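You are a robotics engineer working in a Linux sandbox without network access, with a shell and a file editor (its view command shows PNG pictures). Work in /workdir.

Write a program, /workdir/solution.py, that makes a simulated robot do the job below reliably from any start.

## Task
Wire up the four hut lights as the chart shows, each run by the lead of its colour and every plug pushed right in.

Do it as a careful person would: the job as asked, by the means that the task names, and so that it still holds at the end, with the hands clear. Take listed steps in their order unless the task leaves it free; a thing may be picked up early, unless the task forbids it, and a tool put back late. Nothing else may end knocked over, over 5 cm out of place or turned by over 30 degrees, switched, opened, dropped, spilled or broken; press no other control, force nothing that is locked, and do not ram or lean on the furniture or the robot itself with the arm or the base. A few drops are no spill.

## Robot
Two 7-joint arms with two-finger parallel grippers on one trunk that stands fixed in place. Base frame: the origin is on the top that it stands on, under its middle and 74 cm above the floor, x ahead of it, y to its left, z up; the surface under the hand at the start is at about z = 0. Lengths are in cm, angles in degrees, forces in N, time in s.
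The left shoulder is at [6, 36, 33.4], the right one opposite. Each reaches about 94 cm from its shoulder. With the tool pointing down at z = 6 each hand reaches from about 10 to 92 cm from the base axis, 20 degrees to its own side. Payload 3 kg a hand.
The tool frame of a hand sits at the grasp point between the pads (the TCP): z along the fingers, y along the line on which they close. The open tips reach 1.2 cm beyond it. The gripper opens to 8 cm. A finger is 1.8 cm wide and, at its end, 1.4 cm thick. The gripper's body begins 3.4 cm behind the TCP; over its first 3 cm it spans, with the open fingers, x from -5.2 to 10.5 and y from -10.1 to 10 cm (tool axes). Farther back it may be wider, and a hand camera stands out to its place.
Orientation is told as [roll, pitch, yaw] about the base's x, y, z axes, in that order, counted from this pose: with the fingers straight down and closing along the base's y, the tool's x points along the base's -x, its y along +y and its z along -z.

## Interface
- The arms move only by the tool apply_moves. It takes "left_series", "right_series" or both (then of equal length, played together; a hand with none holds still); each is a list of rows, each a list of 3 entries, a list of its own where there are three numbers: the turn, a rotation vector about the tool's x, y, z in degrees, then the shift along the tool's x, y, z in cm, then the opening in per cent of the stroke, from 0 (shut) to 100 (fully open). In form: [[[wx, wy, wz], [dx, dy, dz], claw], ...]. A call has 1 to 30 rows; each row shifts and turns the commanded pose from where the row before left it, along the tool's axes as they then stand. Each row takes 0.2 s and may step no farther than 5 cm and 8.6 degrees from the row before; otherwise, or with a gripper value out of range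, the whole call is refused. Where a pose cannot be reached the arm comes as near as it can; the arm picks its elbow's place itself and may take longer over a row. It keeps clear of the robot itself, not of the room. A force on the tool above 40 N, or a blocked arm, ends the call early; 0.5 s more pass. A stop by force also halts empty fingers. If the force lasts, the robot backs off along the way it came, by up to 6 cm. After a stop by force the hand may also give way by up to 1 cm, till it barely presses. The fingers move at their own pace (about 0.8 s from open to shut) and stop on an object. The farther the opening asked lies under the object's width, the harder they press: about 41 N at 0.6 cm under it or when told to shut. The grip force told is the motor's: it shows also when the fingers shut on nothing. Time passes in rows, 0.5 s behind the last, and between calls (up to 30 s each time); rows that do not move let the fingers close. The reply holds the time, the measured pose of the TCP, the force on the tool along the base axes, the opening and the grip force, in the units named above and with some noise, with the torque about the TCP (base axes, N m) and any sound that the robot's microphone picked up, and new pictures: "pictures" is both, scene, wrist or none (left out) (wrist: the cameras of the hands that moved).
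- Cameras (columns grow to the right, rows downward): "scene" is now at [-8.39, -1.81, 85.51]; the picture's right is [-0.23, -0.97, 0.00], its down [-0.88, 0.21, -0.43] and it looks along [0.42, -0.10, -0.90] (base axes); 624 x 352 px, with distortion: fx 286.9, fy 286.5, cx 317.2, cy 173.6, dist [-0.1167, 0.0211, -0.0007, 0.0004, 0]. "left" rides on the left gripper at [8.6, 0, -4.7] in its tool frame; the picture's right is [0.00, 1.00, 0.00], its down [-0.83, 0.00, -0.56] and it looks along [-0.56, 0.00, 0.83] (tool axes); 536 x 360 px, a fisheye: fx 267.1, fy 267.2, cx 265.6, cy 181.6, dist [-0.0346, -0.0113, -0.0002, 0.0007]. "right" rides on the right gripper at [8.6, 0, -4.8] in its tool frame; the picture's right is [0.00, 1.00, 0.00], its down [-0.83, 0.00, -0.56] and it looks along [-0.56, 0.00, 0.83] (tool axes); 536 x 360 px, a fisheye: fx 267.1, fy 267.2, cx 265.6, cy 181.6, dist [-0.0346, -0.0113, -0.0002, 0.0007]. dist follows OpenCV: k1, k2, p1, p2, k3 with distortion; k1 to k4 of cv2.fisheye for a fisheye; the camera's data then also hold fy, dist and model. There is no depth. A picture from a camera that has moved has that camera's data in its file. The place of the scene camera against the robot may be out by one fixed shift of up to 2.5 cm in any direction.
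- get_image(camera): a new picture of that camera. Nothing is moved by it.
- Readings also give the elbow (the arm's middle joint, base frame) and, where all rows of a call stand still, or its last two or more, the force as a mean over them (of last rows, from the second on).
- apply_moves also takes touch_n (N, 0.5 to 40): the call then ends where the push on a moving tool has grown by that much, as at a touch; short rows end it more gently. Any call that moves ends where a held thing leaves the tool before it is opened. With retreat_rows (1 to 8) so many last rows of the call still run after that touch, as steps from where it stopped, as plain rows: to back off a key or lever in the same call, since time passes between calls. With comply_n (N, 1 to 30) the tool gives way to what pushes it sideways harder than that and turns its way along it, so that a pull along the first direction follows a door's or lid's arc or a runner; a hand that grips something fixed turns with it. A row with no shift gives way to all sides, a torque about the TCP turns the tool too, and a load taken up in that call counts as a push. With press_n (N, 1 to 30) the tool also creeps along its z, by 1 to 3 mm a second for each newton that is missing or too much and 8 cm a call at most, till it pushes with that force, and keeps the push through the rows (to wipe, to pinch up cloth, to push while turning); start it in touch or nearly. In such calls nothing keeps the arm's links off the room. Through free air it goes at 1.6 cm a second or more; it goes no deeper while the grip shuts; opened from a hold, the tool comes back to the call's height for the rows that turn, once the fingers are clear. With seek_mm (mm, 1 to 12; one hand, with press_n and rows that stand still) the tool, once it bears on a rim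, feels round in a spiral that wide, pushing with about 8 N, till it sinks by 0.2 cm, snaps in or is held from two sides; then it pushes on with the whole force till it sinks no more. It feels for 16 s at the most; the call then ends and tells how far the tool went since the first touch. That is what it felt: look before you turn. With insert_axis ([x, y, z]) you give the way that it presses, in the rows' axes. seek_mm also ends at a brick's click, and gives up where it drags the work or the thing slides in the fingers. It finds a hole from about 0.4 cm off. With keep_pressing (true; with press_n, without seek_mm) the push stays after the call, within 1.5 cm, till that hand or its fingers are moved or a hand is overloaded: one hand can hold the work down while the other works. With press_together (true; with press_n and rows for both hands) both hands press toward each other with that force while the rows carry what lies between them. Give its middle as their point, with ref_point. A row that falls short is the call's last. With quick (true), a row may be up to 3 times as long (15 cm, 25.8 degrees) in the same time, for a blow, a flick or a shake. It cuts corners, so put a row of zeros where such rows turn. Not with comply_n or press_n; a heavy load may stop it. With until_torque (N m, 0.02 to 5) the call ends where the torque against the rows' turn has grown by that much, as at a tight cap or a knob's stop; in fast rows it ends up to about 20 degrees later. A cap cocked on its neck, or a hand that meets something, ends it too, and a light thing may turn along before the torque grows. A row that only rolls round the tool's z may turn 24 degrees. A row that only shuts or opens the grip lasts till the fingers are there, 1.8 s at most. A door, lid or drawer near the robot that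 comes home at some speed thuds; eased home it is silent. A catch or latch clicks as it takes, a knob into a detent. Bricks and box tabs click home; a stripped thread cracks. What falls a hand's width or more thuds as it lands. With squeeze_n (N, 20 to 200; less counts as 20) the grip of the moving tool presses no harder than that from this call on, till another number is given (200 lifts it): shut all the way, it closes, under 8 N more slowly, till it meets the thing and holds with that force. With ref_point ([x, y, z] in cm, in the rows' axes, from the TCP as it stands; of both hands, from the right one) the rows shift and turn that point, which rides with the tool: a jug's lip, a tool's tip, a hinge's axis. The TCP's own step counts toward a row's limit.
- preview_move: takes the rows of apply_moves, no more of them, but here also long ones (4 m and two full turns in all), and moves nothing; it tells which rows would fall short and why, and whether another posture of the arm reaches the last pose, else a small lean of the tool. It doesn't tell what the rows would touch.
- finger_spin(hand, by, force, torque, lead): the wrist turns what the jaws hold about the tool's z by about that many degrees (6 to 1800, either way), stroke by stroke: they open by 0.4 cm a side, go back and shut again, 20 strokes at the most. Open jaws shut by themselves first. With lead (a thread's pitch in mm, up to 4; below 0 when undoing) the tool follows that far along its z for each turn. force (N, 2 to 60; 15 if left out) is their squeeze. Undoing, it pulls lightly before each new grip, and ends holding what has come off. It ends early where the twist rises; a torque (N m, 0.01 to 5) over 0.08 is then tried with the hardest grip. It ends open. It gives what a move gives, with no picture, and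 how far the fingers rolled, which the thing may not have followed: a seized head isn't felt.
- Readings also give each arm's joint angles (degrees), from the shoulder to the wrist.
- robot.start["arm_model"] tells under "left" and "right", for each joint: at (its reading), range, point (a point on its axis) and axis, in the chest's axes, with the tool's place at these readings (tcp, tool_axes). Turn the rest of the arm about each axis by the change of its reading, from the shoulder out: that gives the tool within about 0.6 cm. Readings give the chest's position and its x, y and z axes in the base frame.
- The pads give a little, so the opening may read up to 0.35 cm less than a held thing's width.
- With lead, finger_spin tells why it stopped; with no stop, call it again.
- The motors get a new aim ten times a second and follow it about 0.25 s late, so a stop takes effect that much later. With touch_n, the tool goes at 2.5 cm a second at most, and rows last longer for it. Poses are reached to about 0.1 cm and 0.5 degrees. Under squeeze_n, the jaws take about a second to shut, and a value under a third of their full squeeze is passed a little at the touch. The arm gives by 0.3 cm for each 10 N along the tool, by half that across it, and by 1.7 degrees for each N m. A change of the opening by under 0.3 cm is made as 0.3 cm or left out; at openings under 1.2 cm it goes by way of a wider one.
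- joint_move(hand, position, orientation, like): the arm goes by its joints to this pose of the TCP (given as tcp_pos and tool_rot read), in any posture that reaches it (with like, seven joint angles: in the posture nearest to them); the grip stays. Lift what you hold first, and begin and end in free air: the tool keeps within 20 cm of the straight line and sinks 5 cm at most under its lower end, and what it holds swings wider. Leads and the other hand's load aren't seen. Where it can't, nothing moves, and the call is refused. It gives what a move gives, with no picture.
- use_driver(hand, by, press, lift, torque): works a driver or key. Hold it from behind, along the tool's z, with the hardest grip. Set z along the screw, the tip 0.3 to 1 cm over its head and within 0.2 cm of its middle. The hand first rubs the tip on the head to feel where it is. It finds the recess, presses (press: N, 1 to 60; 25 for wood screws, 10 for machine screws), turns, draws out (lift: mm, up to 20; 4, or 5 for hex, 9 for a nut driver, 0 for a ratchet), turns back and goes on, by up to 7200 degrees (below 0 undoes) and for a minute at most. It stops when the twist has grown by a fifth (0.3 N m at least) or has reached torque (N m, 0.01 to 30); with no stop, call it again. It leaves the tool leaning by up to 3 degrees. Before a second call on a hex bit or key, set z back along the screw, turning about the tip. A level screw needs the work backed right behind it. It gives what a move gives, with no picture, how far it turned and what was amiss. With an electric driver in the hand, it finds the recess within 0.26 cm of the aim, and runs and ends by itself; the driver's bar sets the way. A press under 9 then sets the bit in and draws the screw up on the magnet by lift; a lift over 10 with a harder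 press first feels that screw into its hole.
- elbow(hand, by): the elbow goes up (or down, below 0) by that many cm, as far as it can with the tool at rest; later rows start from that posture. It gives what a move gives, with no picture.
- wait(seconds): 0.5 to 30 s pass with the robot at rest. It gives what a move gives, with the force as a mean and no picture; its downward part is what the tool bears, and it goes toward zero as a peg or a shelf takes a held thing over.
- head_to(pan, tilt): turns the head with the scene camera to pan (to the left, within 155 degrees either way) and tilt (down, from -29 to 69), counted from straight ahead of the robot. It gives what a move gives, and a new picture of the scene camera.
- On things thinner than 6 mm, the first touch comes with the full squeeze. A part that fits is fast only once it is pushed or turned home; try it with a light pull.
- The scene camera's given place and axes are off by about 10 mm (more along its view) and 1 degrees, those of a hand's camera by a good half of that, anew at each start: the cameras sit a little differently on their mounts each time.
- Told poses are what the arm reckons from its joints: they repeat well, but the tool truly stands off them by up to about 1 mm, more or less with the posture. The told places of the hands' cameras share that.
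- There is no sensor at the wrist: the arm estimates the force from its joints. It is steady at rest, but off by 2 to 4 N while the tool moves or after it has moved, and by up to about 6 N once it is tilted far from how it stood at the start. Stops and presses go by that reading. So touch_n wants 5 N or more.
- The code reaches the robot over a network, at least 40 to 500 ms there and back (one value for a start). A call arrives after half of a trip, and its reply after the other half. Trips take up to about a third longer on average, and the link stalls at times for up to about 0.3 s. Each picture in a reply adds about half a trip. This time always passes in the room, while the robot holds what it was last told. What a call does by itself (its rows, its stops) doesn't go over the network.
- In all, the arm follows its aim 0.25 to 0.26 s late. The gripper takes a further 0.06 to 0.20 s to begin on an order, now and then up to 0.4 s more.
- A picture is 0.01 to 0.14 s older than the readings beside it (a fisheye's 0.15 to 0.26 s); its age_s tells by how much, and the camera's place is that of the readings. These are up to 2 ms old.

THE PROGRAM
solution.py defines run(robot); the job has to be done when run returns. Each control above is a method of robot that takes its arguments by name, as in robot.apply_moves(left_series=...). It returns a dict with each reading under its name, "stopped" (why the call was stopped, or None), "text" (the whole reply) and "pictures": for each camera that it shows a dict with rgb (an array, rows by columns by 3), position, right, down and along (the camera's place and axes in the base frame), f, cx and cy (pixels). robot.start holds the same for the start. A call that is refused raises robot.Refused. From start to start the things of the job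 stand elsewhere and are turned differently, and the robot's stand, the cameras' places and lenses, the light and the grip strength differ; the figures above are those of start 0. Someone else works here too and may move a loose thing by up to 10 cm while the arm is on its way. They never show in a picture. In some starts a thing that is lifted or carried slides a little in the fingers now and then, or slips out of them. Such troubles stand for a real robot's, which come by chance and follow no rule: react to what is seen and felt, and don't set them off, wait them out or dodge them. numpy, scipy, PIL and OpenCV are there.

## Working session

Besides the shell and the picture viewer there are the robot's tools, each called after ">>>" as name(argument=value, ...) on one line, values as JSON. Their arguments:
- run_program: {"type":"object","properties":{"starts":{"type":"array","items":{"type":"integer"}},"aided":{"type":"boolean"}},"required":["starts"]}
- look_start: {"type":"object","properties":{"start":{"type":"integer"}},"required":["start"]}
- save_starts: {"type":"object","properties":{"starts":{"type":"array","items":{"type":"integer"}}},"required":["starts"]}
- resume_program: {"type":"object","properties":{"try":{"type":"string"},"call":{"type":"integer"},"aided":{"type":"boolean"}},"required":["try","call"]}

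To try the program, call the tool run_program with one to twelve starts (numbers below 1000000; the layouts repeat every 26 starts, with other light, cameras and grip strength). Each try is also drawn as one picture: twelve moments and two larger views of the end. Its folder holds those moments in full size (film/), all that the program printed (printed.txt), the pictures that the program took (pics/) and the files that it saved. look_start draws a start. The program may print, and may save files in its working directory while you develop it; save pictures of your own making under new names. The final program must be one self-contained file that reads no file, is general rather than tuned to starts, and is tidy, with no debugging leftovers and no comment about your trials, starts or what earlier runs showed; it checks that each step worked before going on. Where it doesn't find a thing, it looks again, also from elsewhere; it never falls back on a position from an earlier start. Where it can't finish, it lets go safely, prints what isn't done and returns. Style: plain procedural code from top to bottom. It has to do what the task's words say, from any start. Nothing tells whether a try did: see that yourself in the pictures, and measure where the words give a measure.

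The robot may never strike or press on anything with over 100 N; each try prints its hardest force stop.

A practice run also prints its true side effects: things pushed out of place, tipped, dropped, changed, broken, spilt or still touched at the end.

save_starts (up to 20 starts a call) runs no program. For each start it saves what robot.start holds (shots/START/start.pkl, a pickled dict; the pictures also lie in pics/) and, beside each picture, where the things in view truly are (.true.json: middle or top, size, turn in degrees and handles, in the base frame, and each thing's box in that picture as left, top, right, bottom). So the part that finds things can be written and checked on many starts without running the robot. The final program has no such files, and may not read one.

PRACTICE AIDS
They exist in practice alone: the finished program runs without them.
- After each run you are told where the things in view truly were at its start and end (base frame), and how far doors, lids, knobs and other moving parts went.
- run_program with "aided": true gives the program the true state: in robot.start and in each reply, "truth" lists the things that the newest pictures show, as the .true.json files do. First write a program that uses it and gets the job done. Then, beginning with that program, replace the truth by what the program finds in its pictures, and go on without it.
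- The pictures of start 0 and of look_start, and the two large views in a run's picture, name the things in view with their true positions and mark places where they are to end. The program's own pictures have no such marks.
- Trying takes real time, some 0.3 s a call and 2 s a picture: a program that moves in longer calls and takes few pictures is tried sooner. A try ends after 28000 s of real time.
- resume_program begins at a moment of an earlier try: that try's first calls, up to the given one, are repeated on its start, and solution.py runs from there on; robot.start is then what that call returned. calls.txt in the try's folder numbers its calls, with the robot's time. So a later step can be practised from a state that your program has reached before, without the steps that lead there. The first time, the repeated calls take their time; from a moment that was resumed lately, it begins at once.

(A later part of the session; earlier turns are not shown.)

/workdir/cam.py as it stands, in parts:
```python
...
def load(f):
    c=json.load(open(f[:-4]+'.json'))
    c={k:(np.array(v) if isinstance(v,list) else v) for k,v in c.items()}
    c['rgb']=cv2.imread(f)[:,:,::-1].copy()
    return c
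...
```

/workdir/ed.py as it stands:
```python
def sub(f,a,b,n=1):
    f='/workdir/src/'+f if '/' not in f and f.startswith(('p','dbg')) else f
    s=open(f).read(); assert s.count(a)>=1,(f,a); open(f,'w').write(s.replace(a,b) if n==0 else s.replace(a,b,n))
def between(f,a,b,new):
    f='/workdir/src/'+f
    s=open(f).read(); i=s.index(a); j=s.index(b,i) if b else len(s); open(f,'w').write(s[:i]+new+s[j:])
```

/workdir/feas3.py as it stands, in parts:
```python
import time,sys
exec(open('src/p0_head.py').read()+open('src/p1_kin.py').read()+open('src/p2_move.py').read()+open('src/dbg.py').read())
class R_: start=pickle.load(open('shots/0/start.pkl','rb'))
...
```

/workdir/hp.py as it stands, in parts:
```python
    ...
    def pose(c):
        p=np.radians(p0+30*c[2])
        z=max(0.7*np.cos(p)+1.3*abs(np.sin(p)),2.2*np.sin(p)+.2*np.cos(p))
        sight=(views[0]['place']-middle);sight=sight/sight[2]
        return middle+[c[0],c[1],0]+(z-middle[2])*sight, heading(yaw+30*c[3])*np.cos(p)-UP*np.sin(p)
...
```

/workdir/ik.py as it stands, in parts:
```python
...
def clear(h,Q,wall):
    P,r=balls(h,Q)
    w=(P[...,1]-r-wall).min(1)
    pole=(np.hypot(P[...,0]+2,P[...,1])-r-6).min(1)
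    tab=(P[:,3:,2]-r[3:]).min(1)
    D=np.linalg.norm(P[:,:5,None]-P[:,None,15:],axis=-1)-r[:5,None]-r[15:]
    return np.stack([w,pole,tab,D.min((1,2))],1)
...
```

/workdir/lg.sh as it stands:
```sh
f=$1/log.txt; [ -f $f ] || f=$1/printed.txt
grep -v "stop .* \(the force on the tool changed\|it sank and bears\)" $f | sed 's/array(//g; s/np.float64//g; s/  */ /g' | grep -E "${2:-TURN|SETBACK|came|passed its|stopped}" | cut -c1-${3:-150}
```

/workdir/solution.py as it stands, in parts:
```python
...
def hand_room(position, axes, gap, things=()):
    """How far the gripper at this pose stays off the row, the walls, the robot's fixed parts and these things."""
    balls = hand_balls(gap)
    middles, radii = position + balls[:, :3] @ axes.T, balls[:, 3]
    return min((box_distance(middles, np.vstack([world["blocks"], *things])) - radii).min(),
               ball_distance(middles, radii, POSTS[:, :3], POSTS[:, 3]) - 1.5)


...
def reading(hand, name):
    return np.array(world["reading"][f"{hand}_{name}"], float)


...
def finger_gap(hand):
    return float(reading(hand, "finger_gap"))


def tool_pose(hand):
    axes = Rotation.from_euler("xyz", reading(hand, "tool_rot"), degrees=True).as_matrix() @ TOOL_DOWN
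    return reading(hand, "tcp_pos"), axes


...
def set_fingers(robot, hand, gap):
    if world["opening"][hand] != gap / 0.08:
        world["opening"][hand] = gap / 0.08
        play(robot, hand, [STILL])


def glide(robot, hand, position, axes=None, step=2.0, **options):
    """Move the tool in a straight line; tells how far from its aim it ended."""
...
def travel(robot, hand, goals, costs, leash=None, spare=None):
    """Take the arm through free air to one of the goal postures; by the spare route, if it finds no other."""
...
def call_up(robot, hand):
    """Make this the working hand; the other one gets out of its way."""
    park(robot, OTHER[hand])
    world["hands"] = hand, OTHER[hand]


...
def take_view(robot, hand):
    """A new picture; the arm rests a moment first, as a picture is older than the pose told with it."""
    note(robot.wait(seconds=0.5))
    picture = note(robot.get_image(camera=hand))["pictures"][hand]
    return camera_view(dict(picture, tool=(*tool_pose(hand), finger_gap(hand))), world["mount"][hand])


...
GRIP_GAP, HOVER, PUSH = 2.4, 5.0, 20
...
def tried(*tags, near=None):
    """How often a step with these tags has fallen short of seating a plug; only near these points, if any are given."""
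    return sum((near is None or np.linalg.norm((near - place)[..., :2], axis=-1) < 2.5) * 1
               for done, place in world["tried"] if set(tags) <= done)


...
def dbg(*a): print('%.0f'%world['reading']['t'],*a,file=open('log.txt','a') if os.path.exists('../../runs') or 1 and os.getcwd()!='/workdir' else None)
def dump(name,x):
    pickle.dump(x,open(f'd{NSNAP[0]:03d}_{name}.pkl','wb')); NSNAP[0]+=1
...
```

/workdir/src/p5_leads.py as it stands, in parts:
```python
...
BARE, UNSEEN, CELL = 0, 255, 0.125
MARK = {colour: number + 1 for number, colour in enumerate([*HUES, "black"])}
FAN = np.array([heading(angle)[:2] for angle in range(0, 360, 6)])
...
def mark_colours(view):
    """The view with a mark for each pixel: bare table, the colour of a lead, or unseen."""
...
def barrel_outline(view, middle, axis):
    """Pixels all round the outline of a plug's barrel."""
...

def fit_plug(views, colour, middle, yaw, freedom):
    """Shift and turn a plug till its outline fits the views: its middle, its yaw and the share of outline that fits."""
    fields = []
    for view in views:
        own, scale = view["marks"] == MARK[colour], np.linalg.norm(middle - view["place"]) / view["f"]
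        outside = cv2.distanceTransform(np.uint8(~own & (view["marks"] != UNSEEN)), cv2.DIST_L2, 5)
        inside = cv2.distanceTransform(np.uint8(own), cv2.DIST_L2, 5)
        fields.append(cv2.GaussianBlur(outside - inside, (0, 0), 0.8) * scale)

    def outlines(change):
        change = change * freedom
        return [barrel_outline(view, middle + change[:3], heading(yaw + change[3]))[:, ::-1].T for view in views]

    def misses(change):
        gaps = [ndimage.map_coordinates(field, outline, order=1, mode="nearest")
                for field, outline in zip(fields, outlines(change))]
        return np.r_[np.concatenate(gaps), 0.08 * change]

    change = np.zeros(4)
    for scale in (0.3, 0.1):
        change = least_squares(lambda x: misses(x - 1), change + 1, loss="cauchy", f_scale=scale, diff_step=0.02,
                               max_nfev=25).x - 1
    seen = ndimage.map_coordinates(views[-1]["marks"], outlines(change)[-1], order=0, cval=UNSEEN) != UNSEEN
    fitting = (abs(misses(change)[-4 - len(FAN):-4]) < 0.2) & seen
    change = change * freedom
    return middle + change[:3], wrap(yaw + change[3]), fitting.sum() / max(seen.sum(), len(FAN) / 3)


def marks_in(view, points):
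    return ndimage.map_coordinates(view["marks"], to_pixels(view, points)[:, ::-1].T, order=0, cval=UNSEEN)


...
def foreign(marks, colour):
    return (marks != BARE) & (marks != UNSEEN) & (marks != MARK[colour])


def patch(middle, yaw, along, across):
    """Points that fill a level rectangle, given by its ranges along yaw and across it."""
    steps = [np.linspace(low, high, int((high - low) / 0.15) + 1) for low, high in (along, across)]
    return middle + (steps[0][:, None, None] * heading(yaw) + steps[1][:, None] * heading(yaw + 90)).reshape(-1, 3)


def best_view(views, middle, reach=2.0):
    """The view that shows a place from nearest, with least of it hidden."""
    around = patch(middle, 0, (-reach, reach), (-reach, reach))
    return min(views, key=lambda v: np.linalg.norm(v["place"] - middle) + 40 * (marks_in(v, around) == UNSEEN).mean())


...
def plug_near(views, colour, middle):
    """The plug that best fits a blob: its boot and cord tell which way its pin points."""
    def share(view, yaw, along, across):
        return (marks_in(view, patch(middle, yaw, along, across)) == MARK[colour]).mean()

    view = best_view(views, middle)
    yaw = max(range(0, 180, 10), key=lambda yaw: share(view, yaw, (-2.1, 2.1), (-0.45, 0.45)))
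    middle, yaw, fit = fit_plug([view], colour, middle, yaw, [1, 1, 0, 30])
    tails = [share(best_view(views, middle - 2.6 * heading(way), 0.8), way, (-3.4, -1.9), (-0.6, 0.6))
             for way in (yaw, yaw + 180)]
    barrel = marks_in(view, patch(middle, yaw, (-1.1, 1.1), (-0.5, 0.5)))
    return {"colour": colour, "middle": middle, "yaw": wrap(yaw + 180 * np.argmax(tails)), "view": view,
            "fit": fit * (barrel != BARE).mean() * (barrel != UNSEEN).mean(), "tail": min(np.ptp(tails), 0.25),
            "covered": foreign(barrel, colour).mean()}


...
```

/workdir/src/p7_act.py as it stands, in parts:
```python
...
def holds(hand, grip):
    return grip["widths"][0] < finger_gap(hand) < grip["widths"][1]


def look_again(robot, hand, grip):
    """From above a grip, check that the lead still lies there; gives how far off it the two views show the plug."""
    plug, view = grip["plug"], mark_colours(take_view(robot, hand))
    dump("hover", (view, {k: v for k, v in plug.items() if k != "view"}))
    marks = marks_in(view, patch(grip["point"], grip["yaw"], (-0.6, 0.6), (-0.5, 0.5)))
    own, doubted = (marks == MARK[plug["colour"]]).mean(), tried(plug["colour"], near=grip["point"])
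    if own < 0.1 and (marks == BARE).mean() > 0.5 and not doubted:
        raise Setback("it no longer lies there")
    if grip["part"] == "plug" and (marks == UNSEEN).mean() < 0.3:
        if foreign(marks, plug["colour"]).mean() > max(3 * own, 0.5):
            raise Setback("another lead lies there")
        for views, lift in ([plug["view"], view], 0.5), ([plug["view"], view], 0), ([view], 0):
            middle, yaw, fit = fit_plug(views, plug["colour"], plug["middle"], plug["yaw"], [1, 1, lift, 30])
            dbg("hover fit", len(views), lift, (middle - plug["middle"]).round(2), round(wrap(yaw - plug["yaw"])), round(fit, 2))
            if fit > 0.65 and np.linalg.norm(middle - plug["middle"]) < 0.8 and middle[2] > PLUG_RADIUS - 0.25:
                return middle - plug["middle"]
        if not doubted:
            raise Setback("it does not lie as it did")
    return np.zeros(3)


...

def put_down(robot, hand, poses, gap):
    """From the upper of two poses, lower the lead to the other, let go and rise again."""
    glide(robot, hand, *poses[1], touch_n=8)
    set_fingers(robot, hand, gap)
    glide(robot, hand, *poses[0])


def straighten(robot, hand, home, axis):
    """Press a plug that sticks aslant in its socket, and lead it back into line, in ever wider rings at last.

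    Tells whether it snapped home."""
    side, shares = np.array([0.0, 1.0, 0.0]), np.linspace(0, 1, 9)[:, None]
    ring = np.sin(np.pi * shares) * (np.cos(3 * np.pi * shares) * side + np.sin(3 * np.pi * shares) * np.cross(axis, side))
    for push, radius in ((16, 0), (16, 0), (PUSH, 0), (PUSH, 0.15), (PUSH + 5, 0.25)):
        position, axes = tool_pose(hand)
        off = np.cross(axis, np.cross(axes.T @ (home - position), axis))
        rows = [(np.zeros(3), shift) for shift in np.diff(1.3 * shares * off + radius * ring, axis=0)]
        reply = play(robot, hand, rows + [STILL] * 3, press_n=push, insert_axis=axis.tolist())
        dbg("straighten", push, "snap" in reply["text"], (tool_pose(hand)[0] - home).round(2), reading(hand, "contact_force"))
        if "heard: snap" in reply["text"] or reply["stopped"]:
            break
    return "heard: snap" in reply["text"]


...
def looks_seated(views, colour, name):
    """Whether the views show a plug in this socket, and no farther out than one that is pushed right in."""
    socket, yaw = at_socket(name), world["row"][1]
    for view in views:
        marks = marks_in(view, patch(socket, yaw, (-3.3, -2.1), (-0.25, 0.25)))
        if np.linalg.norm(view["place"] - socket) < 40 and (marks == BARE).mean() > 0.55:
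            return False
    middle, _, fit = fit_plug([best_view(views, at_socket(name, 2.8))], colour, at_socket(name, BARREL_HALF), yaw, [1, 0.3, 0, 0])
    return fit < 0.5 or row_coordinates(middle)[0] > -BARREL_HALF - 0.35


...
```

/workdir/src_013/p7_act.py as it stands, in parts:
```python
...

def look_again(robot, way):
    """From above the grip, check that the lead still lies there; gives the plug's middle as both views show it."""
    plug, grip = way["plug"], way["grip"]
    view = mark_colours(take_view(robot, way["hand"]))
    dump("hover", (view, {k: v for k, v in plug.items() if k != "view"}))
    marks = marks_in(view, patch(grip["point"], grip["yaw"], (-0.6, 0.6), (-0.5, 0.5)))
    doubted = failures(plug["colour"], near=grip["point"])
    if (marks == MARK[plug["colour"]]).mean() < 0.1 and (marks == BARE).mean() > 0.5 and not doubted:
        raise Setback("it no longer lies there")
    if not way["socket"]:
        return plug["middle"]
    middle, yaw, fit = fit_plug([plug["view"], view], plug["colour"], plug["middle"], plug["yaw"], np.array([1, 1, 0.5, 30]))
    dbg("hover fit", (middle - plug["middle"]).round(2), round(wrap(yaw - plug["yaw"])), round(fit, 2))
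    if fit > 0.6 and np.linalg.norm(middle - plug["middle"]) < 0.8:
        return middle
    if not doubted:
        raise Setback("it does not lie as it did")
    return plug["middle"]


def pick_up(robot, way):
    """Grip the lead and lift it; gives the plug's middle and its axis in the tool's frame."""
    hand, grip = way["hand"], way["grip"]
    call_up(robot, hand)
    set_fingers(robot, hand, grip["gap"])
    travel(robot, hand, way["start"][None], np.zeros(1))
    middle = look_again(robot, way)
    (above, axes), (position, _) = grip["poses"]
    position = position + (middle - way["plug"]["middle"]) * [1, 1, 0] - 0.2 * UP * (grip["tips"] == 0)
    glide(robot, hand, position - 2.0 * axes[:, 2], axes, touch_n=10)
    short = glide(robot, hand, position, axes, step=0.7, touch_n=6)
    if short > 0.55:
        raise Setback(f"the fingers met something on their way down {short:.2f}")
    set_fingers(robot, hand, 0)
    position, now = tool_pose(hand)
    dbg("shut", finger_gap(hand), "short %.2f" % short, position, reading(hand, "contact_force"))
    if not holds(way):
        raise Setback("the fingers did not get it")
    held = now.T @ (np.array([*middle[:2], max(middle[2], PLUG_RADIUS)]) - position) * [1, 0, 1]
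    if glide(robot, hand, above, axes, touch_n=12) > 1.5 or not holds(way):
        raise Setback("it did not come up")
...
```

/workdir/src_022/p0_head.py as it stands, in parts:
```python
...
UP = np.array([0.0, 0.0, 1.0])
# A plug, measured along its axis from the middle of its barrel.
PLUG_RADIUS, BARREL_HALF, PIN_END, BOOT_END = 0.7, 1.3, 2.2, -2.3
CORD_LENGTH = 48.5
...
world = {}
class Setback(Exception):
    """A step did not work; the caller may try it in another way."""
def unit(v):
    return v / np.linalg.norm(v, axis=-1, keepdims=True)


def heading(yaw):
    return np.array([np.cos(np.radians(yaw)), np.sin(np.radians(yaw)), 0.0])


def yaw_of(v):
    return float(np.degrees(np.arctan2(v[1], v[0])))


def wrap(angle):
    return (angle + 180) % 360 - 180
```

```bash
cd /workdir && cp -r src src_027 && cat > /tmp/e1.py <<'EOF'
from ed import sub
L='src/p5_leads.py';A='src/p7_act.py'
sub(L,'''def fit_plug(views, colour, middle, yaw, freedom):
    """Shift and turn a plug till its outline fits the views: its middle, its yaw and the share of outline that fits."""
''','''def dipped(middle, yaw, dip):
    """Middle and axis of a plug whose cord holds its back end up, so that it stands on its nose at this angle."""
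    cos, sin, _ = heading(dip)
    height = max(PLUG_RADIUS * cos + BARREL_HALF * abs(sin), PIN_RADIUS * cos + PIN_END * sin)
    return middle + (height - PLUG_RADIUS) * UP, cos * heading(yaw) - sin * UP


def fit_plug(views, colour, middle, yaw, freedom, dip=0.0):
    """Move a plug, as freely as given in x, y, z, yaw and dip, till its outline fits the views.

    Gives its middle, its axis and the share of its outline that fits the last view."""
''')
sub(L,'''    def outlines(change):
        change = change * freedom
        return [barrel_outline(view, middle + change[:3], heading(yaw + change[3]))[:, ::-1].T for view in views]
''','''    def pose(change):
        change = change * freedom
        return dipped(middle + change[:3], yaw + change[3], dip + change[4])

    def outlines(change):
        return [barrel_outline(view, *pose(change))[:, ::-1].T for view in views]
''')
sub(L,'change = np.zeros(4)','change = np.zeros(5)')
sub(L,'''    fitting = (abs(misses(change)[-4 - len(FAN):-4]) < 0.2) & seen
    change = change * freedom
    return middle + change[:3], wrap(yaw + change[3]), fitting.sum() / max(seen.sum(), len(FAN) / 3)
''','''    fitting = (abs(misses(change)[-5 - len(FAN):-5]) < 0.2) & seen
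    return *pose(change), fitting.sum() / max(seen.sum(), len(FAN) / 3)
''')
sub(L,'''    middle, yaw, fit = fit_plug([view], colour, middle, yaw, [1, 1, 0, 30])
    tails = [share(best_view(views, middle - 2.6 * heading(way), 0.8), way, (-3.4, -1.9), (-0.6, 0.6))
             for way in (yaw, yaw + 180)]
''','''    middle, axis, fit = fit_plug([view], colour, middle, yaw, [1, 1, 0, 30, 0])
    yaw = yaw_of(axis)
    tails = [max(share(one, way, (-3.4, -1.9), (-0.6, 0.6)) for one in (view, best_view(views, middle - 2.6 * heading(way), 0.8)))
             for way in (yaw, yaw + 180)]
''')
sub('src/p0_head.py','PLUG_RADIUS, BARREL_HALF, PIN_END, BOOT_END = 0.7, 1.3, 2.2, -2.3','PLUG_RADIUS, PIN_RADIUS, BARREL_HALF, PIN_END, BOOT_END = 0.7, 0.2, 1.3, 2.2, -2.3')
sub(A,'[1, 0.3, 0, 0])','[1, 0.3, 0, 0, 0])')
s=open(A).read()
a=s.index('def look_again');b=s.index('def put_down')
s=s[:a]+'''def look_again(robot, way):
    """From above a grip, check that the lead still lies there; gives how far off a plug lies, and how it dips."""
    grip, view = way["grip"], mark_colours(take_view(robot, way["hand"]))
    plug, colour = grip["plug"], grip["plug"]["colour"]
    dump("hover", (view, {k: v for k, v in plug.items() if k != "view"}))
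    marks = marks_in(view, patch(grip["point"], grip["yaw"], (-0.6, 0.6), (-0.5, 0.5)))
    own, doubted = (marks == MARK[colour]).mean(), tried(colour, near=grip["point"])
    if own < 0.1 and (marks == BARE).mean() > 0.5 and not doubted:
        raise Setback("it no longer lies there")
    if grip["part"] == "cord" or (marks == UNSEEN).mean() > 0.3:
        return np.zeros(3), 0.0
    if foreign(marks, colour).mean() > max(3 * own, 0.5):
        raise Setback("another lead lies there")
    if way["socket"]:
        middle, axis, fit = fit_plug([plug["view"], view], colour, plug["middle"], plug["yaw"], [1, 1, 0, 30, 30], 25)
        dip, off = np.degrees(np.arcsin(-axis[2])), middle - plug["middle"]
        dbg("dip", round(dip), off.round(2), round(fit, 2))
        if fit > 0.8 and dip > 18 and np.linalg.norm(off[:2]) < 0.8:
            return off, dip
        ahead, behind = (marks_in(view, patch(plug["middle"], plug["yaw"] + turn, (2.8, 4.0), (-0.9, 0.9))) for turn in (0, 180))
        if (ahead == MARK[colour]).mean() > 0.1 and (behind == MARK[colour]).mean() < 0.02 and (behind == BARE).mean() > 0.7:
            raise Setback("it points the other way")
    for views, lift in ([plug["view"], view], 0.5), ([plug["view"], view], 0), ([view], 0):
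        middle, _, fit = fit_plug(views, colour, plug["middle"], plug["yaw"], [1, 1, lift, 30, 0])
        off = middle - plug["middle"]
        dbg("hover fit", len(views), lift, off.round(2), round(fit, 2))
        if fit > 0.65 and np.linalg.norm(off) < 0.8 and off[2] > -0.25:
            return np.r_[off[:2], (off[2] - 0.15) * (off[2] > 0.3)], 0.0
    if not doubted:
        raise Setback("it does not lie as it did")
    return np.zeros(3), 0.0


def pick_up(robot, way):
    """Grip the lead and lift it; gives the plug's middle and its axis in the tool's frame."""
    hand, grip = way["hand"], way["grip"]
    call_up(robot, hand)
    set_fingers(robot, hand, grip["gap"])
    travel(robot, hand, way["path"][:1], np.zeros(1), spare=way["approach"])
    off, dip = look_again(robot, way)
    lean = Rotation.from_rotvec(dip * heading(grip["yaw"] + 90), degrees=True).as_matrix()
    above, (position, axes) = grip["poses"]
    middle = grip["point"] + grip["back"] * heading(grip["yaw"])
    middle, position, axes = middle + off, middle + off + lean @ (position - middle), lean @ axes
    if dip and hand_room(position, axes, grip["gap"]) < 0.3:
        raise Setback("there is no room to grip it as it stands")
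    glide(robot, hand, position - 0.6 * axes[:, 2], axes, touch_n=8)
    short = glide(robot, hand, position, axes, step=0.07, touch_n=6)
    if short > 0.45:
        raise Setback(f"the fingers met something on their way down {short:.2f}")
    set_fingers(robot, hand, 0)
    position, axes = tool_pose(hand)
    dbg("shut", finger_gap(hand), "short %.2f" % short, position, reading(hand, "contact_force"))
    if not holds(hand, grip):
        raise Setback("the fingers did not get it")
    if glide(robot, hand, *above, touch_n=12) > 1.5 or not holds(hand, grip):
        raise Setback("it did not come up")
    return axes.T @ (middle - position) * [1, 0, 1], unit(axes.T @ lean @ heading(grip["yaw"]) * [1, 0, 1])


'''+s[b:]
open(A,'w').write(s)
sub(A,'''    """Press a plug that sticks aslant in its socket, and lead it back into line, in ever wider rings at last.

    Tells whether it snapped home."""''','''    """Press a plug that sticks aslant in its socket and lead it into line; tells whether it snapped home.

    The line is sought lower down as well, since the plug may sit high in the fingers, and in rings at last."""''')
sub(A,'''    for push, radius in ((16, 0), (16, 0), (PUSH, 0), (PUSH, 0.15), (PUSH + 5, 0.25)):
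        position, axes = tool_pose(hand)
        off = np.cross(axis, np.cross(axes.T @ (home - position), axis))''','''    for more, lower, radius in ((-4, 0, 0), (-4, 0, 0), (0, 0.2, 0), (0, 0.45, 0), (0, 0.7, 0), (0, 0.2, 0.15), (5, 0.1, 0.25)):
        position, axes = tool_pose(hand)
        off = np.cross(axis, np.cross(axes.T @ (home - lower * UP - position), axis))''')
sub(A,'''press_n=push, insert_axis=axis.tolist())
        dbg("straighten", push,''','''press_n=PUSH + more, insert_axis=axis.tolist())
        dbg("straighten", more, lower,''')
EOF
PYTHONPATH=. python /tmp/e1.py && sh mk.sh && cat > hq.py <<'EOF'
import sys,pickle,re
sys.path.insert(0,'/workdir')
import solution as S
import numpy as np
S.dump=lambda *a:None
log=[]
S.dbg=lambda *a:log.append(' '.join(map(str,a)))
S.mark_colours=lambda v:v
S.world['tried']=[]
for e in pickle.load(open('/tmp/hov%s.pkl'%sys.argv[1],'rb')):
    v,p=e['hover'],e['plug']
    if 'tow' in e['head']: continue
    S.take_view=lambda r,h:v
    log.clear()
    way={'hand':'left','socket':'x','grip':{'plug':p,'part':'plug','point':p['middle'],'yaw':p['yaw']}}
    try: r=S.look_again(None,way)
    except S.Setback as w: r=(str(w),-1)
    ev=re.findall(r'^\d+ (seek|straighten|SETBACK)(.*)$',e['body'],re.M)
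    out=' '.join(('S' if 'heard: snap' in x else 's') if k=='seek' else ('T' if 'True' in x else 't') if k=='straighten' else 'X'+x[:22] for k,x in ev)
    if r[1] or 'X' in out: print(e['run'][5:],e['turn'],p['colour'],r,log[:1],'|',out,flush=True)
EOF
(python hq.py 0 > /tmp/hp0.txt &  python hq.py 1 > /tmp/hp1.txt; wait); cat /tmp/hp0.txt /tmp/hp1.txt | sed 's/array(//g; s/np.float64//g; s/  */ /g' | cut -c1-190
```

```text
022_start107 11 green ([-0.33, 0.29, -0. ]), 0.0) ['dip 4 [-0.15 0.03 0.09] 0.47'] | X it does not lie as it
022_start107 17 black ([ 0.49, -0.23, -0. ]), 0.0) ['dip 3 [ 0.23 -0.03 0.07] 0.57'] | X it does not lie as it
022_start107 20 yellow ([ 0.44, -0.33, -0. ]), 0.0) ['dip 0 [ 0.22 -0.01 0. ] 0.47'] | X it does not lie as it
022_start107 22 yellow ([-0.69, -0.09, -0. ]), 0.0) ['dip 0 [-0.13 0.05 0. ] 0.22'] | X it does not lie as it
022_start139 6 green ([ 0.03, 0.01, -0. ]), 0.0) ['dip 3 [0.03 0.04 0.08] 0.97'] | s s s X it did not go in
024_start158 16 blue ([ 0. , -0.08, 0.48]), (24.507366504114042)) ['dip 25 [ 0. -0.08 0.48] 1.0'] | X it does not lie as it
024_start158 17 blue ([-0.09, 0.17, 0.49]), (25.081852649274982)) ['dip 25 [-0.09 0.17 0.49] 0.93'] | s s s X it did not go in
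024_start174 10 blue ([-0.1 , 0.12, 0.42]), (21.09643092017137)) ['dip 21 [-0.1 0.12 0.42] 0.93'] | s
027_start216 10 black ('it points the other way', -1) ['dip 14 [-0.09 -0. 0.29] 0.88'] | s s s t t t t t X it did not go in
027_start216 14 black ([ 0.04, -0.04, 0.5 ]), (26.280658233357148)) ['dip 26 [ 0.04 -0.04 0.5 ] 0.93'] | s t t t t t s t t t t t s X it did not go in
027_start216 17 black ([0.16, 0.06, 1.04]), (46.810571366951365)) ['dip 47 [0.16 0.06 1.04] 0.95'] | s s t t t t t s X it did not go in
027_start216 18 black ([ 0.1 , -0.02, 0.49]), (25.12443520335835)) ['dip 25 [ 0.1 -0.02 0.49] 0.9'] | s t t t t t s s X it did not go in
027_start216 19 black ([ 0.01, -0.06, 0.46]), (23.39165505033149)) ['dip 23 [ 0.01 -0.06 0.46] 0.9'] | s s t t t t t s X it did not go in
027_start216 20 black ([ 0.03, -0.02, 0.53]), (27.824120276824257)) ['dip 28 [ 0.03 -0.02 0.53] 0.92'] | s t t t t t s t t t t t s t t t t t X it did not go in
027_start216 22 black ([-0.05, -0. , 0.5 ]), (25.994777566925602)) ['dip 26 [-0.05 -0. 0.5 ] 0.83'] | X it does not lie as it
027_start216 23 black ([-0.07, -0.09, 0.54]), (28.54655121970538)) ['dip 29 [-0.07 -0.09 0.54] 0.9'] | s t t t t t s t t t t t s X it did not go in
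027_start216 24 black ([-0.11, -0.06, 0.5 ]), (26.114920406028478)) ['dip 26 [-0.11 -0.06 0.5 ] 0.88'] | X the fingers did not g
027_start216 29 red ([ 0.01, -0. , 0.48]), (24.94185196344766)) ['dip 25 [ 0.01 -0. 0.48] 0.83'] | S
022_start147 10 blue ([ 0.03, 0.01, -0. ]), 0.0) ['dip 0 [0.03 0.07 0. ] 0.98'] | X the right arm found n
022_start147 17 yellow ([ 0. , 0.01, -0. ]), 0.0) ['dip 3 [-0.01 -0.01 0.06] 0.72'] | s s s X it did not go in
022_start147 18 yellow ([-0.06, 0.01, 0. ]), 0.0) ['dip 30 [-0.11 0.03 0.57] 0.75'] | s s s X it did not go in
024_start181 11 black ([-0.1 , -0.13, 0.67]), (33.043497988350914)) ['dip 33 [-0.1 -0.13 0.67] 0.83'] | s s s X it did not go in
024_start181 12 black ([-0.11, -0.04, 0. ]), 0.0) ['dip 25 [-0.1 -0.03 0.48] 0.63'] | s s s X it did not go in
024_start181 14 black ([ 0., 0., -0.]), 0.0) ['dip 37 [-0.08 0.06 0.8 ] 0.73'] | s s s X it did not go in
024_start181 15 black ([ 0.14, 0.08, -0. ]), 0.0) ['dip -4 [0.12 0.08 0.09] 0.95'] | s s s X it did not go in
024_start181 16 black ([ 0.05, 0.05, -0. ]), 0.0) ['dip -2 [0.05 0.04 0.05] 0.97'] | s s s X it did not go in
027_start222 14 black ([-0.07, -0.13, 0.47]), (24.298562174131288)) ['dip 24 [-0.07 -0.13 0.47] 0.93'] | s t T
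027_start222 17 yellow ([ 0., 0., -0.]), 0.0) ['dip 2 [-0. 0.01 0.05] 0.97'] | s t t t t t X it did not go in
```

```bash
cd /workdir && cat > /tmp/e2.py <<'EOF'
from ed import sub
A='src/p7_act.py'
s=open(A).read()
a=s.index('def look_again');b=s.index('def pick_up')
s=s[:a]+'''def refit(plug, view):
    """How far off its place a second view shows a plug, and how it dips; None if it fits neither flat nor nose down."""
    both = [plug["view"], view]
    for views, lift, dip, least in ((both, 0.5, 0, 0.8), (both, 0, 25, 0.8), (both, 0.5, 0, 0.65), (both, 0, 0, 0.65),
                                    ([view], 0, 0, 0.65)):
        middle, axis, fit = fit_plug(views, plug["colour"], plug["middle"], plug["yaw"], [1, 1, lift, 30, dip], dip)
        off, dip = middle - plug["middle"], np.degrees(np.arcsin(-axis[2]))
        dbg("hover fit", len(views), lift, off.round(2), "dip %.0f" % dip, round(fit, 2))
        if fit > least and np.linalg.norm(off[:2]) < 0.8 and dip > 18:
            return off, dip
        if fit > least and np.linalg.norm(off) < 0.8 and off[2] > -0.25:
            return np.r_[off[:2], (off[2] - 0.15) * (off[2] > 0.3)], 0.0
    return None


def points_back(plug, view):
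    """Whether a view shows the cord before a plug, and none behind it."""
    ahead, behind = (marks_in(view, patch(plug["middle"], plug["yaw"] + turn, (2.8, 4.0), (-0.9, 0.9))) for turn in (0, 180))
    own = MARK[plug["colour"]]
    return (ahead == own).mean() > 0.1 and (behind == own).mean() < 0.02 and (behind == BARE).mean() > 0.7


def look_again(robot, way):
    """From above a grip, check that the lead still lies there; gives how far off a plug lies, and how it dips."""
    grip, view = way["grip"], mark_colours(take_view(robot, way["hand"]))
    plug, colour, found = grip["plug"], grip["plug"]["colour"], None
    dump("hover", (view, {k: v for k, v in plug.items() if k != "view"}))
    marks = marks_in(view, patch(grip["point"], grip["yaw"], (-0.6, 0.6), (-0.5, 0.5)))
    own, doubted = (marks == MARK[colour]).mean(), tried(colour, near=grip["point"])
    if own < 0.1 and (marks == BARE).mean() > 0.5 and not doubted:
        raise Setback("it no longer lies there")
    if grip["part"] == "plug" and (marks == UNSEEN).mean() < 0.3:
        if foreign(marks, colour).mean() > max(3 * own, 0.5):
            raise Setback("another lead lies there")
        found = refit(plug, view)
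        if not found and not doubted:
            raise Setback("it does not lie as it did")
    off, dip = found or (np.zeros(3), 0.0)
    if way["socket"] and not dip and points_back(plug, view):
        raise Setback("it points the other way")
    return off, dip * bool(way["socket"])


'''+s[b:]
open(A,'w').write(s)
EOF
PYTHONPATH=. python /tmp/e2.py && sh mk.sh && sed -i 's/log\[:1\]/log[-1:]/' hq.py
(python hq.py 0 > /tmp/hp0.txt &  python hq.py 1 > /tmp/hp1.txt; wait); cat /tmp/hp0.txt /tmp/hp1.txt | sed 's/array(//g; s/np.float64//g; s/  */ /g' | cut -c1-190
```

```text
022_start107 11 green ([-0.33, 0.29, -0. ]), 0.0) ['hover fit 1 0 [-0.33 0.29 0. ] dip -0 0.97'] | X it does not lie as it
022_start107 17 black ([ 0.49, -0.23, -0. ]), 0.0) ['hover fit 1 0 [ 0.49 -0.23 0. ] dip -0 0.98'] | X it does not lie as it
022_start107 20 yellow ([ 0.44, -0.33, -0. ]), 0.0) ['hover fit 1 0 [ 0.44 -0.33 0. ] dip -0 0.95'] | X it does not lie as it
022_start107 22 yellow ([-0.69, -0.09, -0. ]), 0.0) ['hover fit 1 0 [-0.69 -0.09 0. ] dip -0 0.97'] | X it does not lie as it
022_start139 6 green ([ 0.03, 0.01, -0. ]), 0.0) ['hover fit 2 0.5 [0.03 0.01 0. ] dip -0 0.9'] | s s s X it did not go in
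024_start158 16 blue ([-0.03, -0.11, 0.47]), (24.292604943725497)) ['hover fit 2 0 [-0.03 -0.11 0.47] dip 24 0.98'] | X it does not lie as it
024_start158 17 blue ([-0.09, 0.17, 0.49]), (25.54438596753036)) ['hover fit 2 0 [-0.09 0.17 0.49] dip 26 0.95'] | s s s X it did not go in
024_start174 10 blue ([-0.1 , 0.12, 0.42]), (20.959887475277185)) ['hover fit 2 0 [-0.1 0.12 0.42] dip 21 0.93'] | s
027_start216 10 black ('it points the other way', -1) ['hover fit 2 0.5 [-0.05 -0.02 0.15] dip -0 0.92'] | s s s t t t t t X it did not go in
027_start216 14 black ([ 0.05, -0.03, 0.49]), (25.11754983782414)) ['hover fit 2 0 [ 0.05 -0.03 0.49] dip 25 0.93'] | s t t t t t s t t t t t s X it did not go in
027_start216 17 black ([0.18, 0.05, 1.02]), (46.0031203212353)) ['hover fit 2 0 [0.18 0.05 1.02] dip 46 1.0'] | s s t t t t t s X it did not go in
027_start216 18 black ([ 0.1 , -0.02, 0.49]), (25.170393795593775)) ['hover fit 2 0 [ 0.1 -0.02 0.49] dip 25 0.9'] | s t t t t t s s X it did not go in
027_start216 19 black ([ 0.01, -0.06, 0.46]), (23.423328766731146)) ['hover fit 2 0 [ 0.01 -0.06 0.46] dip 23 0.9'] | s s t t t t t s X it did not go in
027_start216 20 black ([ 0.04, -0.02, 0.52]), (27.707209518729236)) ['hover fit 2 0 [ 0.04 -0.02 0.52] dip 28 0.92'] | s t t t t t s t t t t t s t t t t t X it did not go in
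027_start216 22 black ([-0.06, -0.05, 0.5 ]), (25.931059378253657)) ['hover fit 2 0 [-0.06 -0.05 0.5 ] dip 26 0.82'] | X it does not lie as it
027_start216 23 black ([-0.09, -0.09, 0.54]), (28.475693577946064)) ['hover fit 2 0 [-0.09 -0.09 0.54] dip 28 0.88'] | s t t t t t s t t t t t s X it did not go in
027_start216 24 black ([-0.11, -0.06, 0.5 ]), (26.18653041883564)) ['hover fit 2 0 [-0.11 -0.06 0.5 ] dip 26 0.88'] | X the fingers did not g
022_start147 10 blue ([ 0.03, 0.01, -0. ]), 0.0) ['hover fit 2 0.5 [ 0.03 0.01 -0.06] dip -0 0.98'] | X the right arm found n
022_start147 17 yellow ([ 0. , 0.01, -0. ]), 0.0) ['hover fit 2 0.5 [0. 0.01 0. ] dip -0 0.7'] | s s s X it did not go in
022_start147 18 yellow ([-0.06, 0.01, 0. ]), 0.0) ['hover fit 2 0.5 [-0.06 0.01 0.22] dip -0 0.82'] | s s s X it did not go in
024_start181 11 black ([-0.07, 0.01, -0. ]), 0.0) ['hover fit 2 0.5 [-0.07 0.01 -0.07] dip -0 0.83'] | s s s X it did not go in
024_start181 12 black ([-0.11, -0.04, 0. ]), 0.0) ['hover fit 2 0.5 [-0.11 -0.04 0.3 ] dip -0 0.8'] | s s s X it did not go in
024_start181 14 black ([ 0., 0., -0.]), 0.0) ['hover fit 2 0.5 [0. 0. 0.] dip -0 0.93'] | s s s X it did not go in
024_start181 15 black ([ 0.14, 0.08, -0. ]), 0.0) ['hover fit 2 0.5 [0.14 0.08 0.11] dip -0 0.95'] | s s s X it did not go in
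024_start181 16 black ([ 0.05, 0.05, -0. ]), 0.0) ['hover fit 2 0.5 [0.05 0.05 0.12] dip -0 0.95'] | s s s X it did not go in
027_start222 17 yellow ([ 0., 0., -0.]), 0.0) ['hover fit 2 0.5 [0. 0. 0.04] dip -0 0.97'] | s t t t t t X it did not go in
```

>>> run_program(starts=[271,273,261,265,267,270])

```text
start 271: the program ran to its end; ended at 1260 s after 746 calls; force stops 0; side effects: none; picture: runs/030_start271/film.png
truly, at the start (base frame, cm): black lead middle [27.7, -19.5, 0.3]; black plug middle [28.1, 7.1, 0.7], turned -2.0 degrees; black plug middle [27.3, -46.1, 0.7], turned 180.0 degrees; yellow lead middle [37.1, -9.4, 0.3]; yellow plug middle [37.0, 17.2, 0.7], turned -17.0 degrees; yellow plug middle [37.1, -36.0, 0.7], turned -121.0 degrees; blue lead middle [34.5, -18.4, 0.3]; blue plug middle [35.7, 8.2, 0.7], turned -21.0 degrees; blue plug middle [33.1, -45.0, 0.7], turned -50.0 degrees; red lead middle [22.6, -1.1, 0.3]; red plug middle [28.4, 24.9, 0.7], turned -31.0 degrees; red plug middle [16.8, -27.0, 0.7], turned 44.0 degrees; green lead middle [19.2, -12.1, 0.3]; green plug middle [22.0, 14.4, 0.7], turned -13.0 degrees; green plug middle [16.5, -38.6, 0.7], turned -179.0 degrees; wiring chart middle [58.3, -8.7, 13.3], turned -92.0 degrees
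truly, at the end (base frame, cm): black lead middle [24.6, -0.7, 0.9]; black plug middle [38.1, 2.0, 2.6], turned -92.0 degrees; black plug middle [38.1, -5.5, 2.6], turned -88.0 degrees; yellow lead middle [24.9, 1.0, 1.0]; yellow plug middle [38.1, 11.0, 2.6], turned 109.0 degrees; yellow plug middle [38.1, -9.5, 2.6], turned -80.0 degrees; blue lead middle [26.2, -28.4, 1.1]; blue plug middle [38.1, -13.5, 2.6], turned 84.0 degrees; blue plug middle [38.1, -43.5, 2.6], turned -91.0 degrees; red lead middle [27.9, 1.2, 1.3]; red plug middle [38.1, 20.0, 2.6], turned -94.0 degrees; red plug middle [38.1, -17.5, 2.5], turned -85.0 degrees; green lead middle [24.3, -27.2, 0.8]; green plug middle [38.1, -21.5, 2.6], turned 89.0 degrees; green plug middle [38.1, -33.5, 2.5], turned 77.0 degrees
All ten plugs are pushed right in.

start 273: the program ran to its end; ended at 1303 s after 815 calls; force stops 1, the hardest at 40 N; side effects: none; picture: runs/030_start273/film.png
truly, at the start (base frame, cm): black lead middle [28.2, -24.5, 0.3]; black plug middle [26.8, 2.1, 0.7], turned 14.0 degrees; black plug middle [29.5, -51.1, 0.7], turned -176.0 degrees; yellow lead middle [36.0, -23.1, 0.3]; yellow plug middle [38.3, 3.3, 0.7], turned -16.0 degrees; yellow plug middle [36.3, -49.8, 0.7], turned -175.0 degrees; blue lead middle [33.4, -12.3, 0.3]; blue plug middle [35.9, 14.2, 0.7], turned -167.0 degrees; blue plug middle [30.8, -38.8, 0.7], turned -25.0 degrees; red lead middle [26.7, -13.3, 0.3]; red plug middle [29.9, 13.1, 0.7], turned -12.0 degrees; red plug middle [24.9, -39.9, 0.7], turned -1.0 degrees; green lead middle [20.6, -29.4, 0.3]; green plug middle [16.9, -3.0, 0.7], turned 2.0 degrees; green plug middle [24.5, -55.7, 0.7], turned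 -165.0 degrees; wiring chart middle [58.3, -12.7, 13.3], turned -93.0 degrees
truly, at the end (base frame, cm): black lead middle [24.6, -5.8, 0.9]; black plug middle [38.1, -3.0, 2.6], turned 89.0 degrees; black plug middle [38.1, -10.5, 2.6], turned 92.0 degrees; yellow lead middle [24.8, -3.8, 1.0]; yellow plug middle [38.1, 6.0, 2.6], turned 90.0 degrees; yellow plug middle [38.1, -14.5, 2.6], turned -93.0 degrees; blue lead middle [26.5, -34.2, 1.2]; blue plug middle [38.1, -18.5, 2.6], turned -160.0 degrees; blue plug middle [38.1, -48.5, 2.6], turned -91.0 degrees; red lead middle [28.0, -4.0, 1.5]; red plug middle [38.1, 15.0, 2.6], turned 97.0 degrees; red plug middle [38.1, -22.5, 2.6], turned 174.0 degrees; green lead middle [24.7, -30.5, 0.8]; green plug middle [38.1, -26.5, 2.6], turned -101.0 degrees; green plug middle [38.1, -38.5, 2.6], turned -93.0 degrees
All ten plugs are pushed right in.

start 261: the program ran to its end; ended at 1077 s after 663 calls; force stops 0; side effects: none; picture: runs/030_start261/film.png
truly, at the start (base frame, cm): black lead middle [29.8, -3.6, 0.3]; black plug middle [31.1, 22.9, 0.7], turned -2.0 degrees; black plug middle [28.1, -30.0, 0.7], turned -171.0 degrees; yellow lead middle [35.0, -20.2, 0.3]; yellow plug middle [32.7, 6.3, 0.7], turned -16.0 degrees; yellow plug middle [37.2, -46.8, 0.7], turned -121.0 degrees; blue lead middle [29.0, -11.3, 0.3]; blue plug middle [28.7, 14.6, 0.7], turned -16.0 degrees; blue plug middle [30.1, -37.6, 0.7], turned 179.0 degrees; red lead middle [25.9, -17.9, 0.3]; red plug middle [25.5, 8.7, 0.7], turned -9.0 degrees; red plug middle [26.3, -44.6, 0.7], turned -10.0 degrees; green lead middle [16.8, -16.5, 0.3]; green plug middle [16.8, 10.1, 0.7], turned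 -5.0 degrees; wiring chart middle [60.1, -9.2, 13.3], turned -84.0 degrees
truly, at the end (base frame, cm): black lead middle [24.6, -0.4, 0.9]; black plug middle [38.1, 2.0, 2.6], turned 60.0 degrees; black plug middle [38.1, -5.5, 2.6], turned -92.0 degrees; yellow lead middle [24.8, 1.4, 1.0]; yellow plug middle [38.1, 11.0, 2.6], turned 87.0 degrees; yellow plug middle [38.1, -9.4, 2.6], turned 111.0 degrees; blue lead middle [26.1, -28.3, 1.2]; blue plug middle [38.1, -13.5, 2.6], turned 81.0 degrees; blue plug middle [38.1, -43.5, 2.6], turned -96.0 degrees; red lead middle [27.9, 1.2, 1.4]; red plug middle [38.1, 20.0, 2.6], turned -139.0 degrees; red plug middle [38.1, -17.5, 2.6], turned -95.0 degrees; green lead middle [24.3, -27.6, 0.9]; green plug middle [38.1, -21.5, 2.6], turned 87.0 degrees; green plug middle [38.1, -33.5, 2.6], turned 89.0 degrees
All ten plugs are pushed right in.

start 265: the program ran to its end; ended at 1567 s after 891 calls; force stops 3, the hardest at 40 N; side effects: none; picture: runs/030_start265/film.png
truly, at the start (base frame, cm): black lead middle [28.1, -16.3, 0.3]; black plug middle [26.8, 10.3, 0.7], turned 2.0 degrees; black plug middle [29.5, -42.8, 0.7], turned -176.0 degrees; yellow lead middle [34.6, -9.9, 0.3]; yellow plug middle [35.1, 16.7, 0.7], turned -18.0 degrees; yellow plug middle [34.0, -36.6, 0.7], turned -126.0 degrees; blue lead middle [30.7, -3.8, 0.3]; blue plug middle [30.3, 22.9, 0.7], turned -17.0 degrees; blue plug middle [31.0, -30.4, 0.7], turned -46.0 degrees; red lead middle [20.5, -4.7, 0.3]; red plug middle [15.8, 21.5, 0.7], turned 1.0 degrees; red plug middle [25.1, -31.0, 0.7], turned 1.0 degrees; green lead middle [21.0, -23.9, 0.3]; green plug middle [17.1, 2.4,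 0.7], turned 3.0 degrees; green plug middle [25.0, -50.2, 0.7], turned -165.0 degrees; wiring chart middle [59.9, -19.0, 13.3], turned -92.0 degrees
truly, at the end (base frame, cm): black lead middle [24.6, -0.7, 0.8]; black plug middle [38.1, 2.0, 2.6], turned 97.0 degrees; black plug middle [38.1, -5.5, 2.6], turned -88.0 degrees; yellow lead middle [24.8, 1.2, 1.0]; yellow plug middle [38.1, 11.0, 2.6], turned 92.0 degrees; yellow plug middle [38.1, -9.5, 2.6], turned 98.0 degrees; blue lead middle [26.4, -27.1, 1.1]; blue plug middle [38.1, -13.5, 2.5], turned 90.0 degrees; blue plug middle [38.1, -43.5, 2.6], turned 90.0 degrees; red lead middle [27.9, 1.0, 1.4]; red plug middle [38.1, 20.0, 2.6], turned 89.0 degrees; red plug middle [38.1, -17.5, 2.6], turned 90.0 degrees; green lead middle [26.6, -23.0, 1.2]; green plug middle [38.1, -21.5, 2.6], turned 97.0 degrees; green plug middle [38.1, -33.5, 2.6], turned -88.0 degrees
All ten plugs are pushed right in.

start 267: the program ran to its end; ended at 1403 s after 852 calls; force stops 0; side effects: none; picture: runs/030_start267/film.png
truly, at the start (base frame, cm): black lead middle [36.2, -25.5, 0.3]; black plug middle [35.9, 1.1, 0.7], turned 0.0 degrees; black plug middle [36.6, -52.2, 0.7], turned -178.0 degrees; yellow lead middle [29.5, -18.6, 0.3]; yellow plug middle [33.6, 7.6, 0.7], turned 172.0 degrees; yellow plug middle [26.0, -44.9, 0.7], turned -9.0 degrees; blue lead middle [30.9, -18.2, 0.3]; blue plug middle [29.8, 7.7, 0.7], turned 169.0 degrees; blue plug middle [31.6, -44.5, 0.7], turned 1.0 degrees; red lead middle [23.2, -1.1, 0.3]; red plug middle [21.2, 25.5, 0.7], turned -5.0 degrees; red plug middle [25.3, -27.6, 0.7], turned -7.0 degrees; green lead middle [18.6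, -10.8, 0.3]; green plug middle [17.9, 15.8, 0.7], turned -4.0 degrees; green plug middle [19.4, -37.4, 0.7], turned -172.0 degrees; wiring chart middle [61.0, -11.6, 13.3], turned -86.0 degrees
truly, at the end (base frame, cm): black lead middle [24.6, 0.2, 0.9]; black plug middle [38.1, 2.0, 2.6], turned 87.0 degrees; black plug middle [38.1, -5.5, 2.6], turned 132.0 degrees; yellow lead middle [24.9, 1.4, 1.0]; yellow plug middle [38.1, 11.0, 2.6], turned 91.0 degrees; yellow plug middle [38.1, -9.5, 2.5], turned 67.0 degrees; blue lead middle [26.6, -27.6, 1.2]; blue plug middle [38.1, -13.5, 2.6], turned 90.0 degrees; blue plug middle [38.1, -43.5, 2.6], turned 91.0 degrees; red lead middle [28.0, 1.2, 1.3]; red plug middle [38.1, 20.0, 2.6], turned -96.0 degrees; red plug middle [38.1, -17.5, 2.6], turned 109.0 degrees; green lead middle [24.3, -28.0, 0.8]; green plug middle [38.1, -21.5, 2.6], turned 91.0 degrees; green plug middle [38.1, -33.5, 2.6], turned -26.0 degrees
All ten plugs are pushed right in.

start 270: the program ran to its end; ended at 1110 s after 644 calls; force stops 0; side effects: none; picture: runs/030_start270/film.png
truly, at the start (base frame, cm): black lead middle [27.4, -16.8, 0.3]; black plug middle [26.4, 9.9, 0.7], turned 2.0 degrees; black plug middle [28.6, -43.4, 0.7], turned -177.0 degrees; yellow lead middle [33.4, -16.4, 0.3]; yellow plug middle [33.0, 10.2, 0.7], turned -15.0 degrees; yellow plug middle [33.8, -43.0, 0.7], turned -134.0 degrees; blue lead middle [30.0, -4.5, 0.3]; blue plug middle [28.6, 22.1, 0.7], turned -14.0 degrees; blue plug middle [31.2, -31.1, 0.7], turned -52.0 degrees; red lead middle [23.8, -4.9, 0.3]; red plug middle [24.4, 21.7, 0.7], turned -9.0 degrees; red plug middle [23.3, -31.5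, 0.7], turned -11.0 degrees; green lead middle [20.0, -17.9, 0.3]; green plug middle [16.2, 8.5, 0.7], turned 3.0 degrees; green plug middle [23.8, -44.3, 0.7], turned -166.0 degrees; wiring chart middle [62.6, -23.6, 13.3], turned -88.0 degrees
truly, at the end (base frame, cm): black lead middle [24.6, -0.7, 0.9]; black plug middle [38.1, 2.0, 2.6], turned 102.0 degrees; black plug middle [38.1, -5.5, 2.6], turned -95.0 degrees; yellow lead middle [24.8, 1.2, 1.0]; yellow plug middle [38.1, 11.0, 2.6], turned 89.0 degrees; yellow plug middle [38.1, -9.5, 2.6], turned 104.0 degrees; blue lead middle [26.1, -28.4, 1.1]; blue plug middle [38.1, -13.5, 2.6], turned 82.0 degrees; blue plug middle [38.1, -43.5, 2.6], turned -88.0 degrees; red lead middle [27.9, 1.2, 1.4]; red plug middle [38.1, 20.0, 2.6], turned 90.0 degrees; red plug middle [38.1, -17.5, 2.6], turned 104.0 degrees; green lead middle [24.3, -27.5, 0.9]; green plug middle [38.1, -21.5, 2.5], turned 95.0 degrees; green plug middle [38.1, -33.5, 2.6], turned 93.0 degrees
All ten plugs are pushed right in.
```

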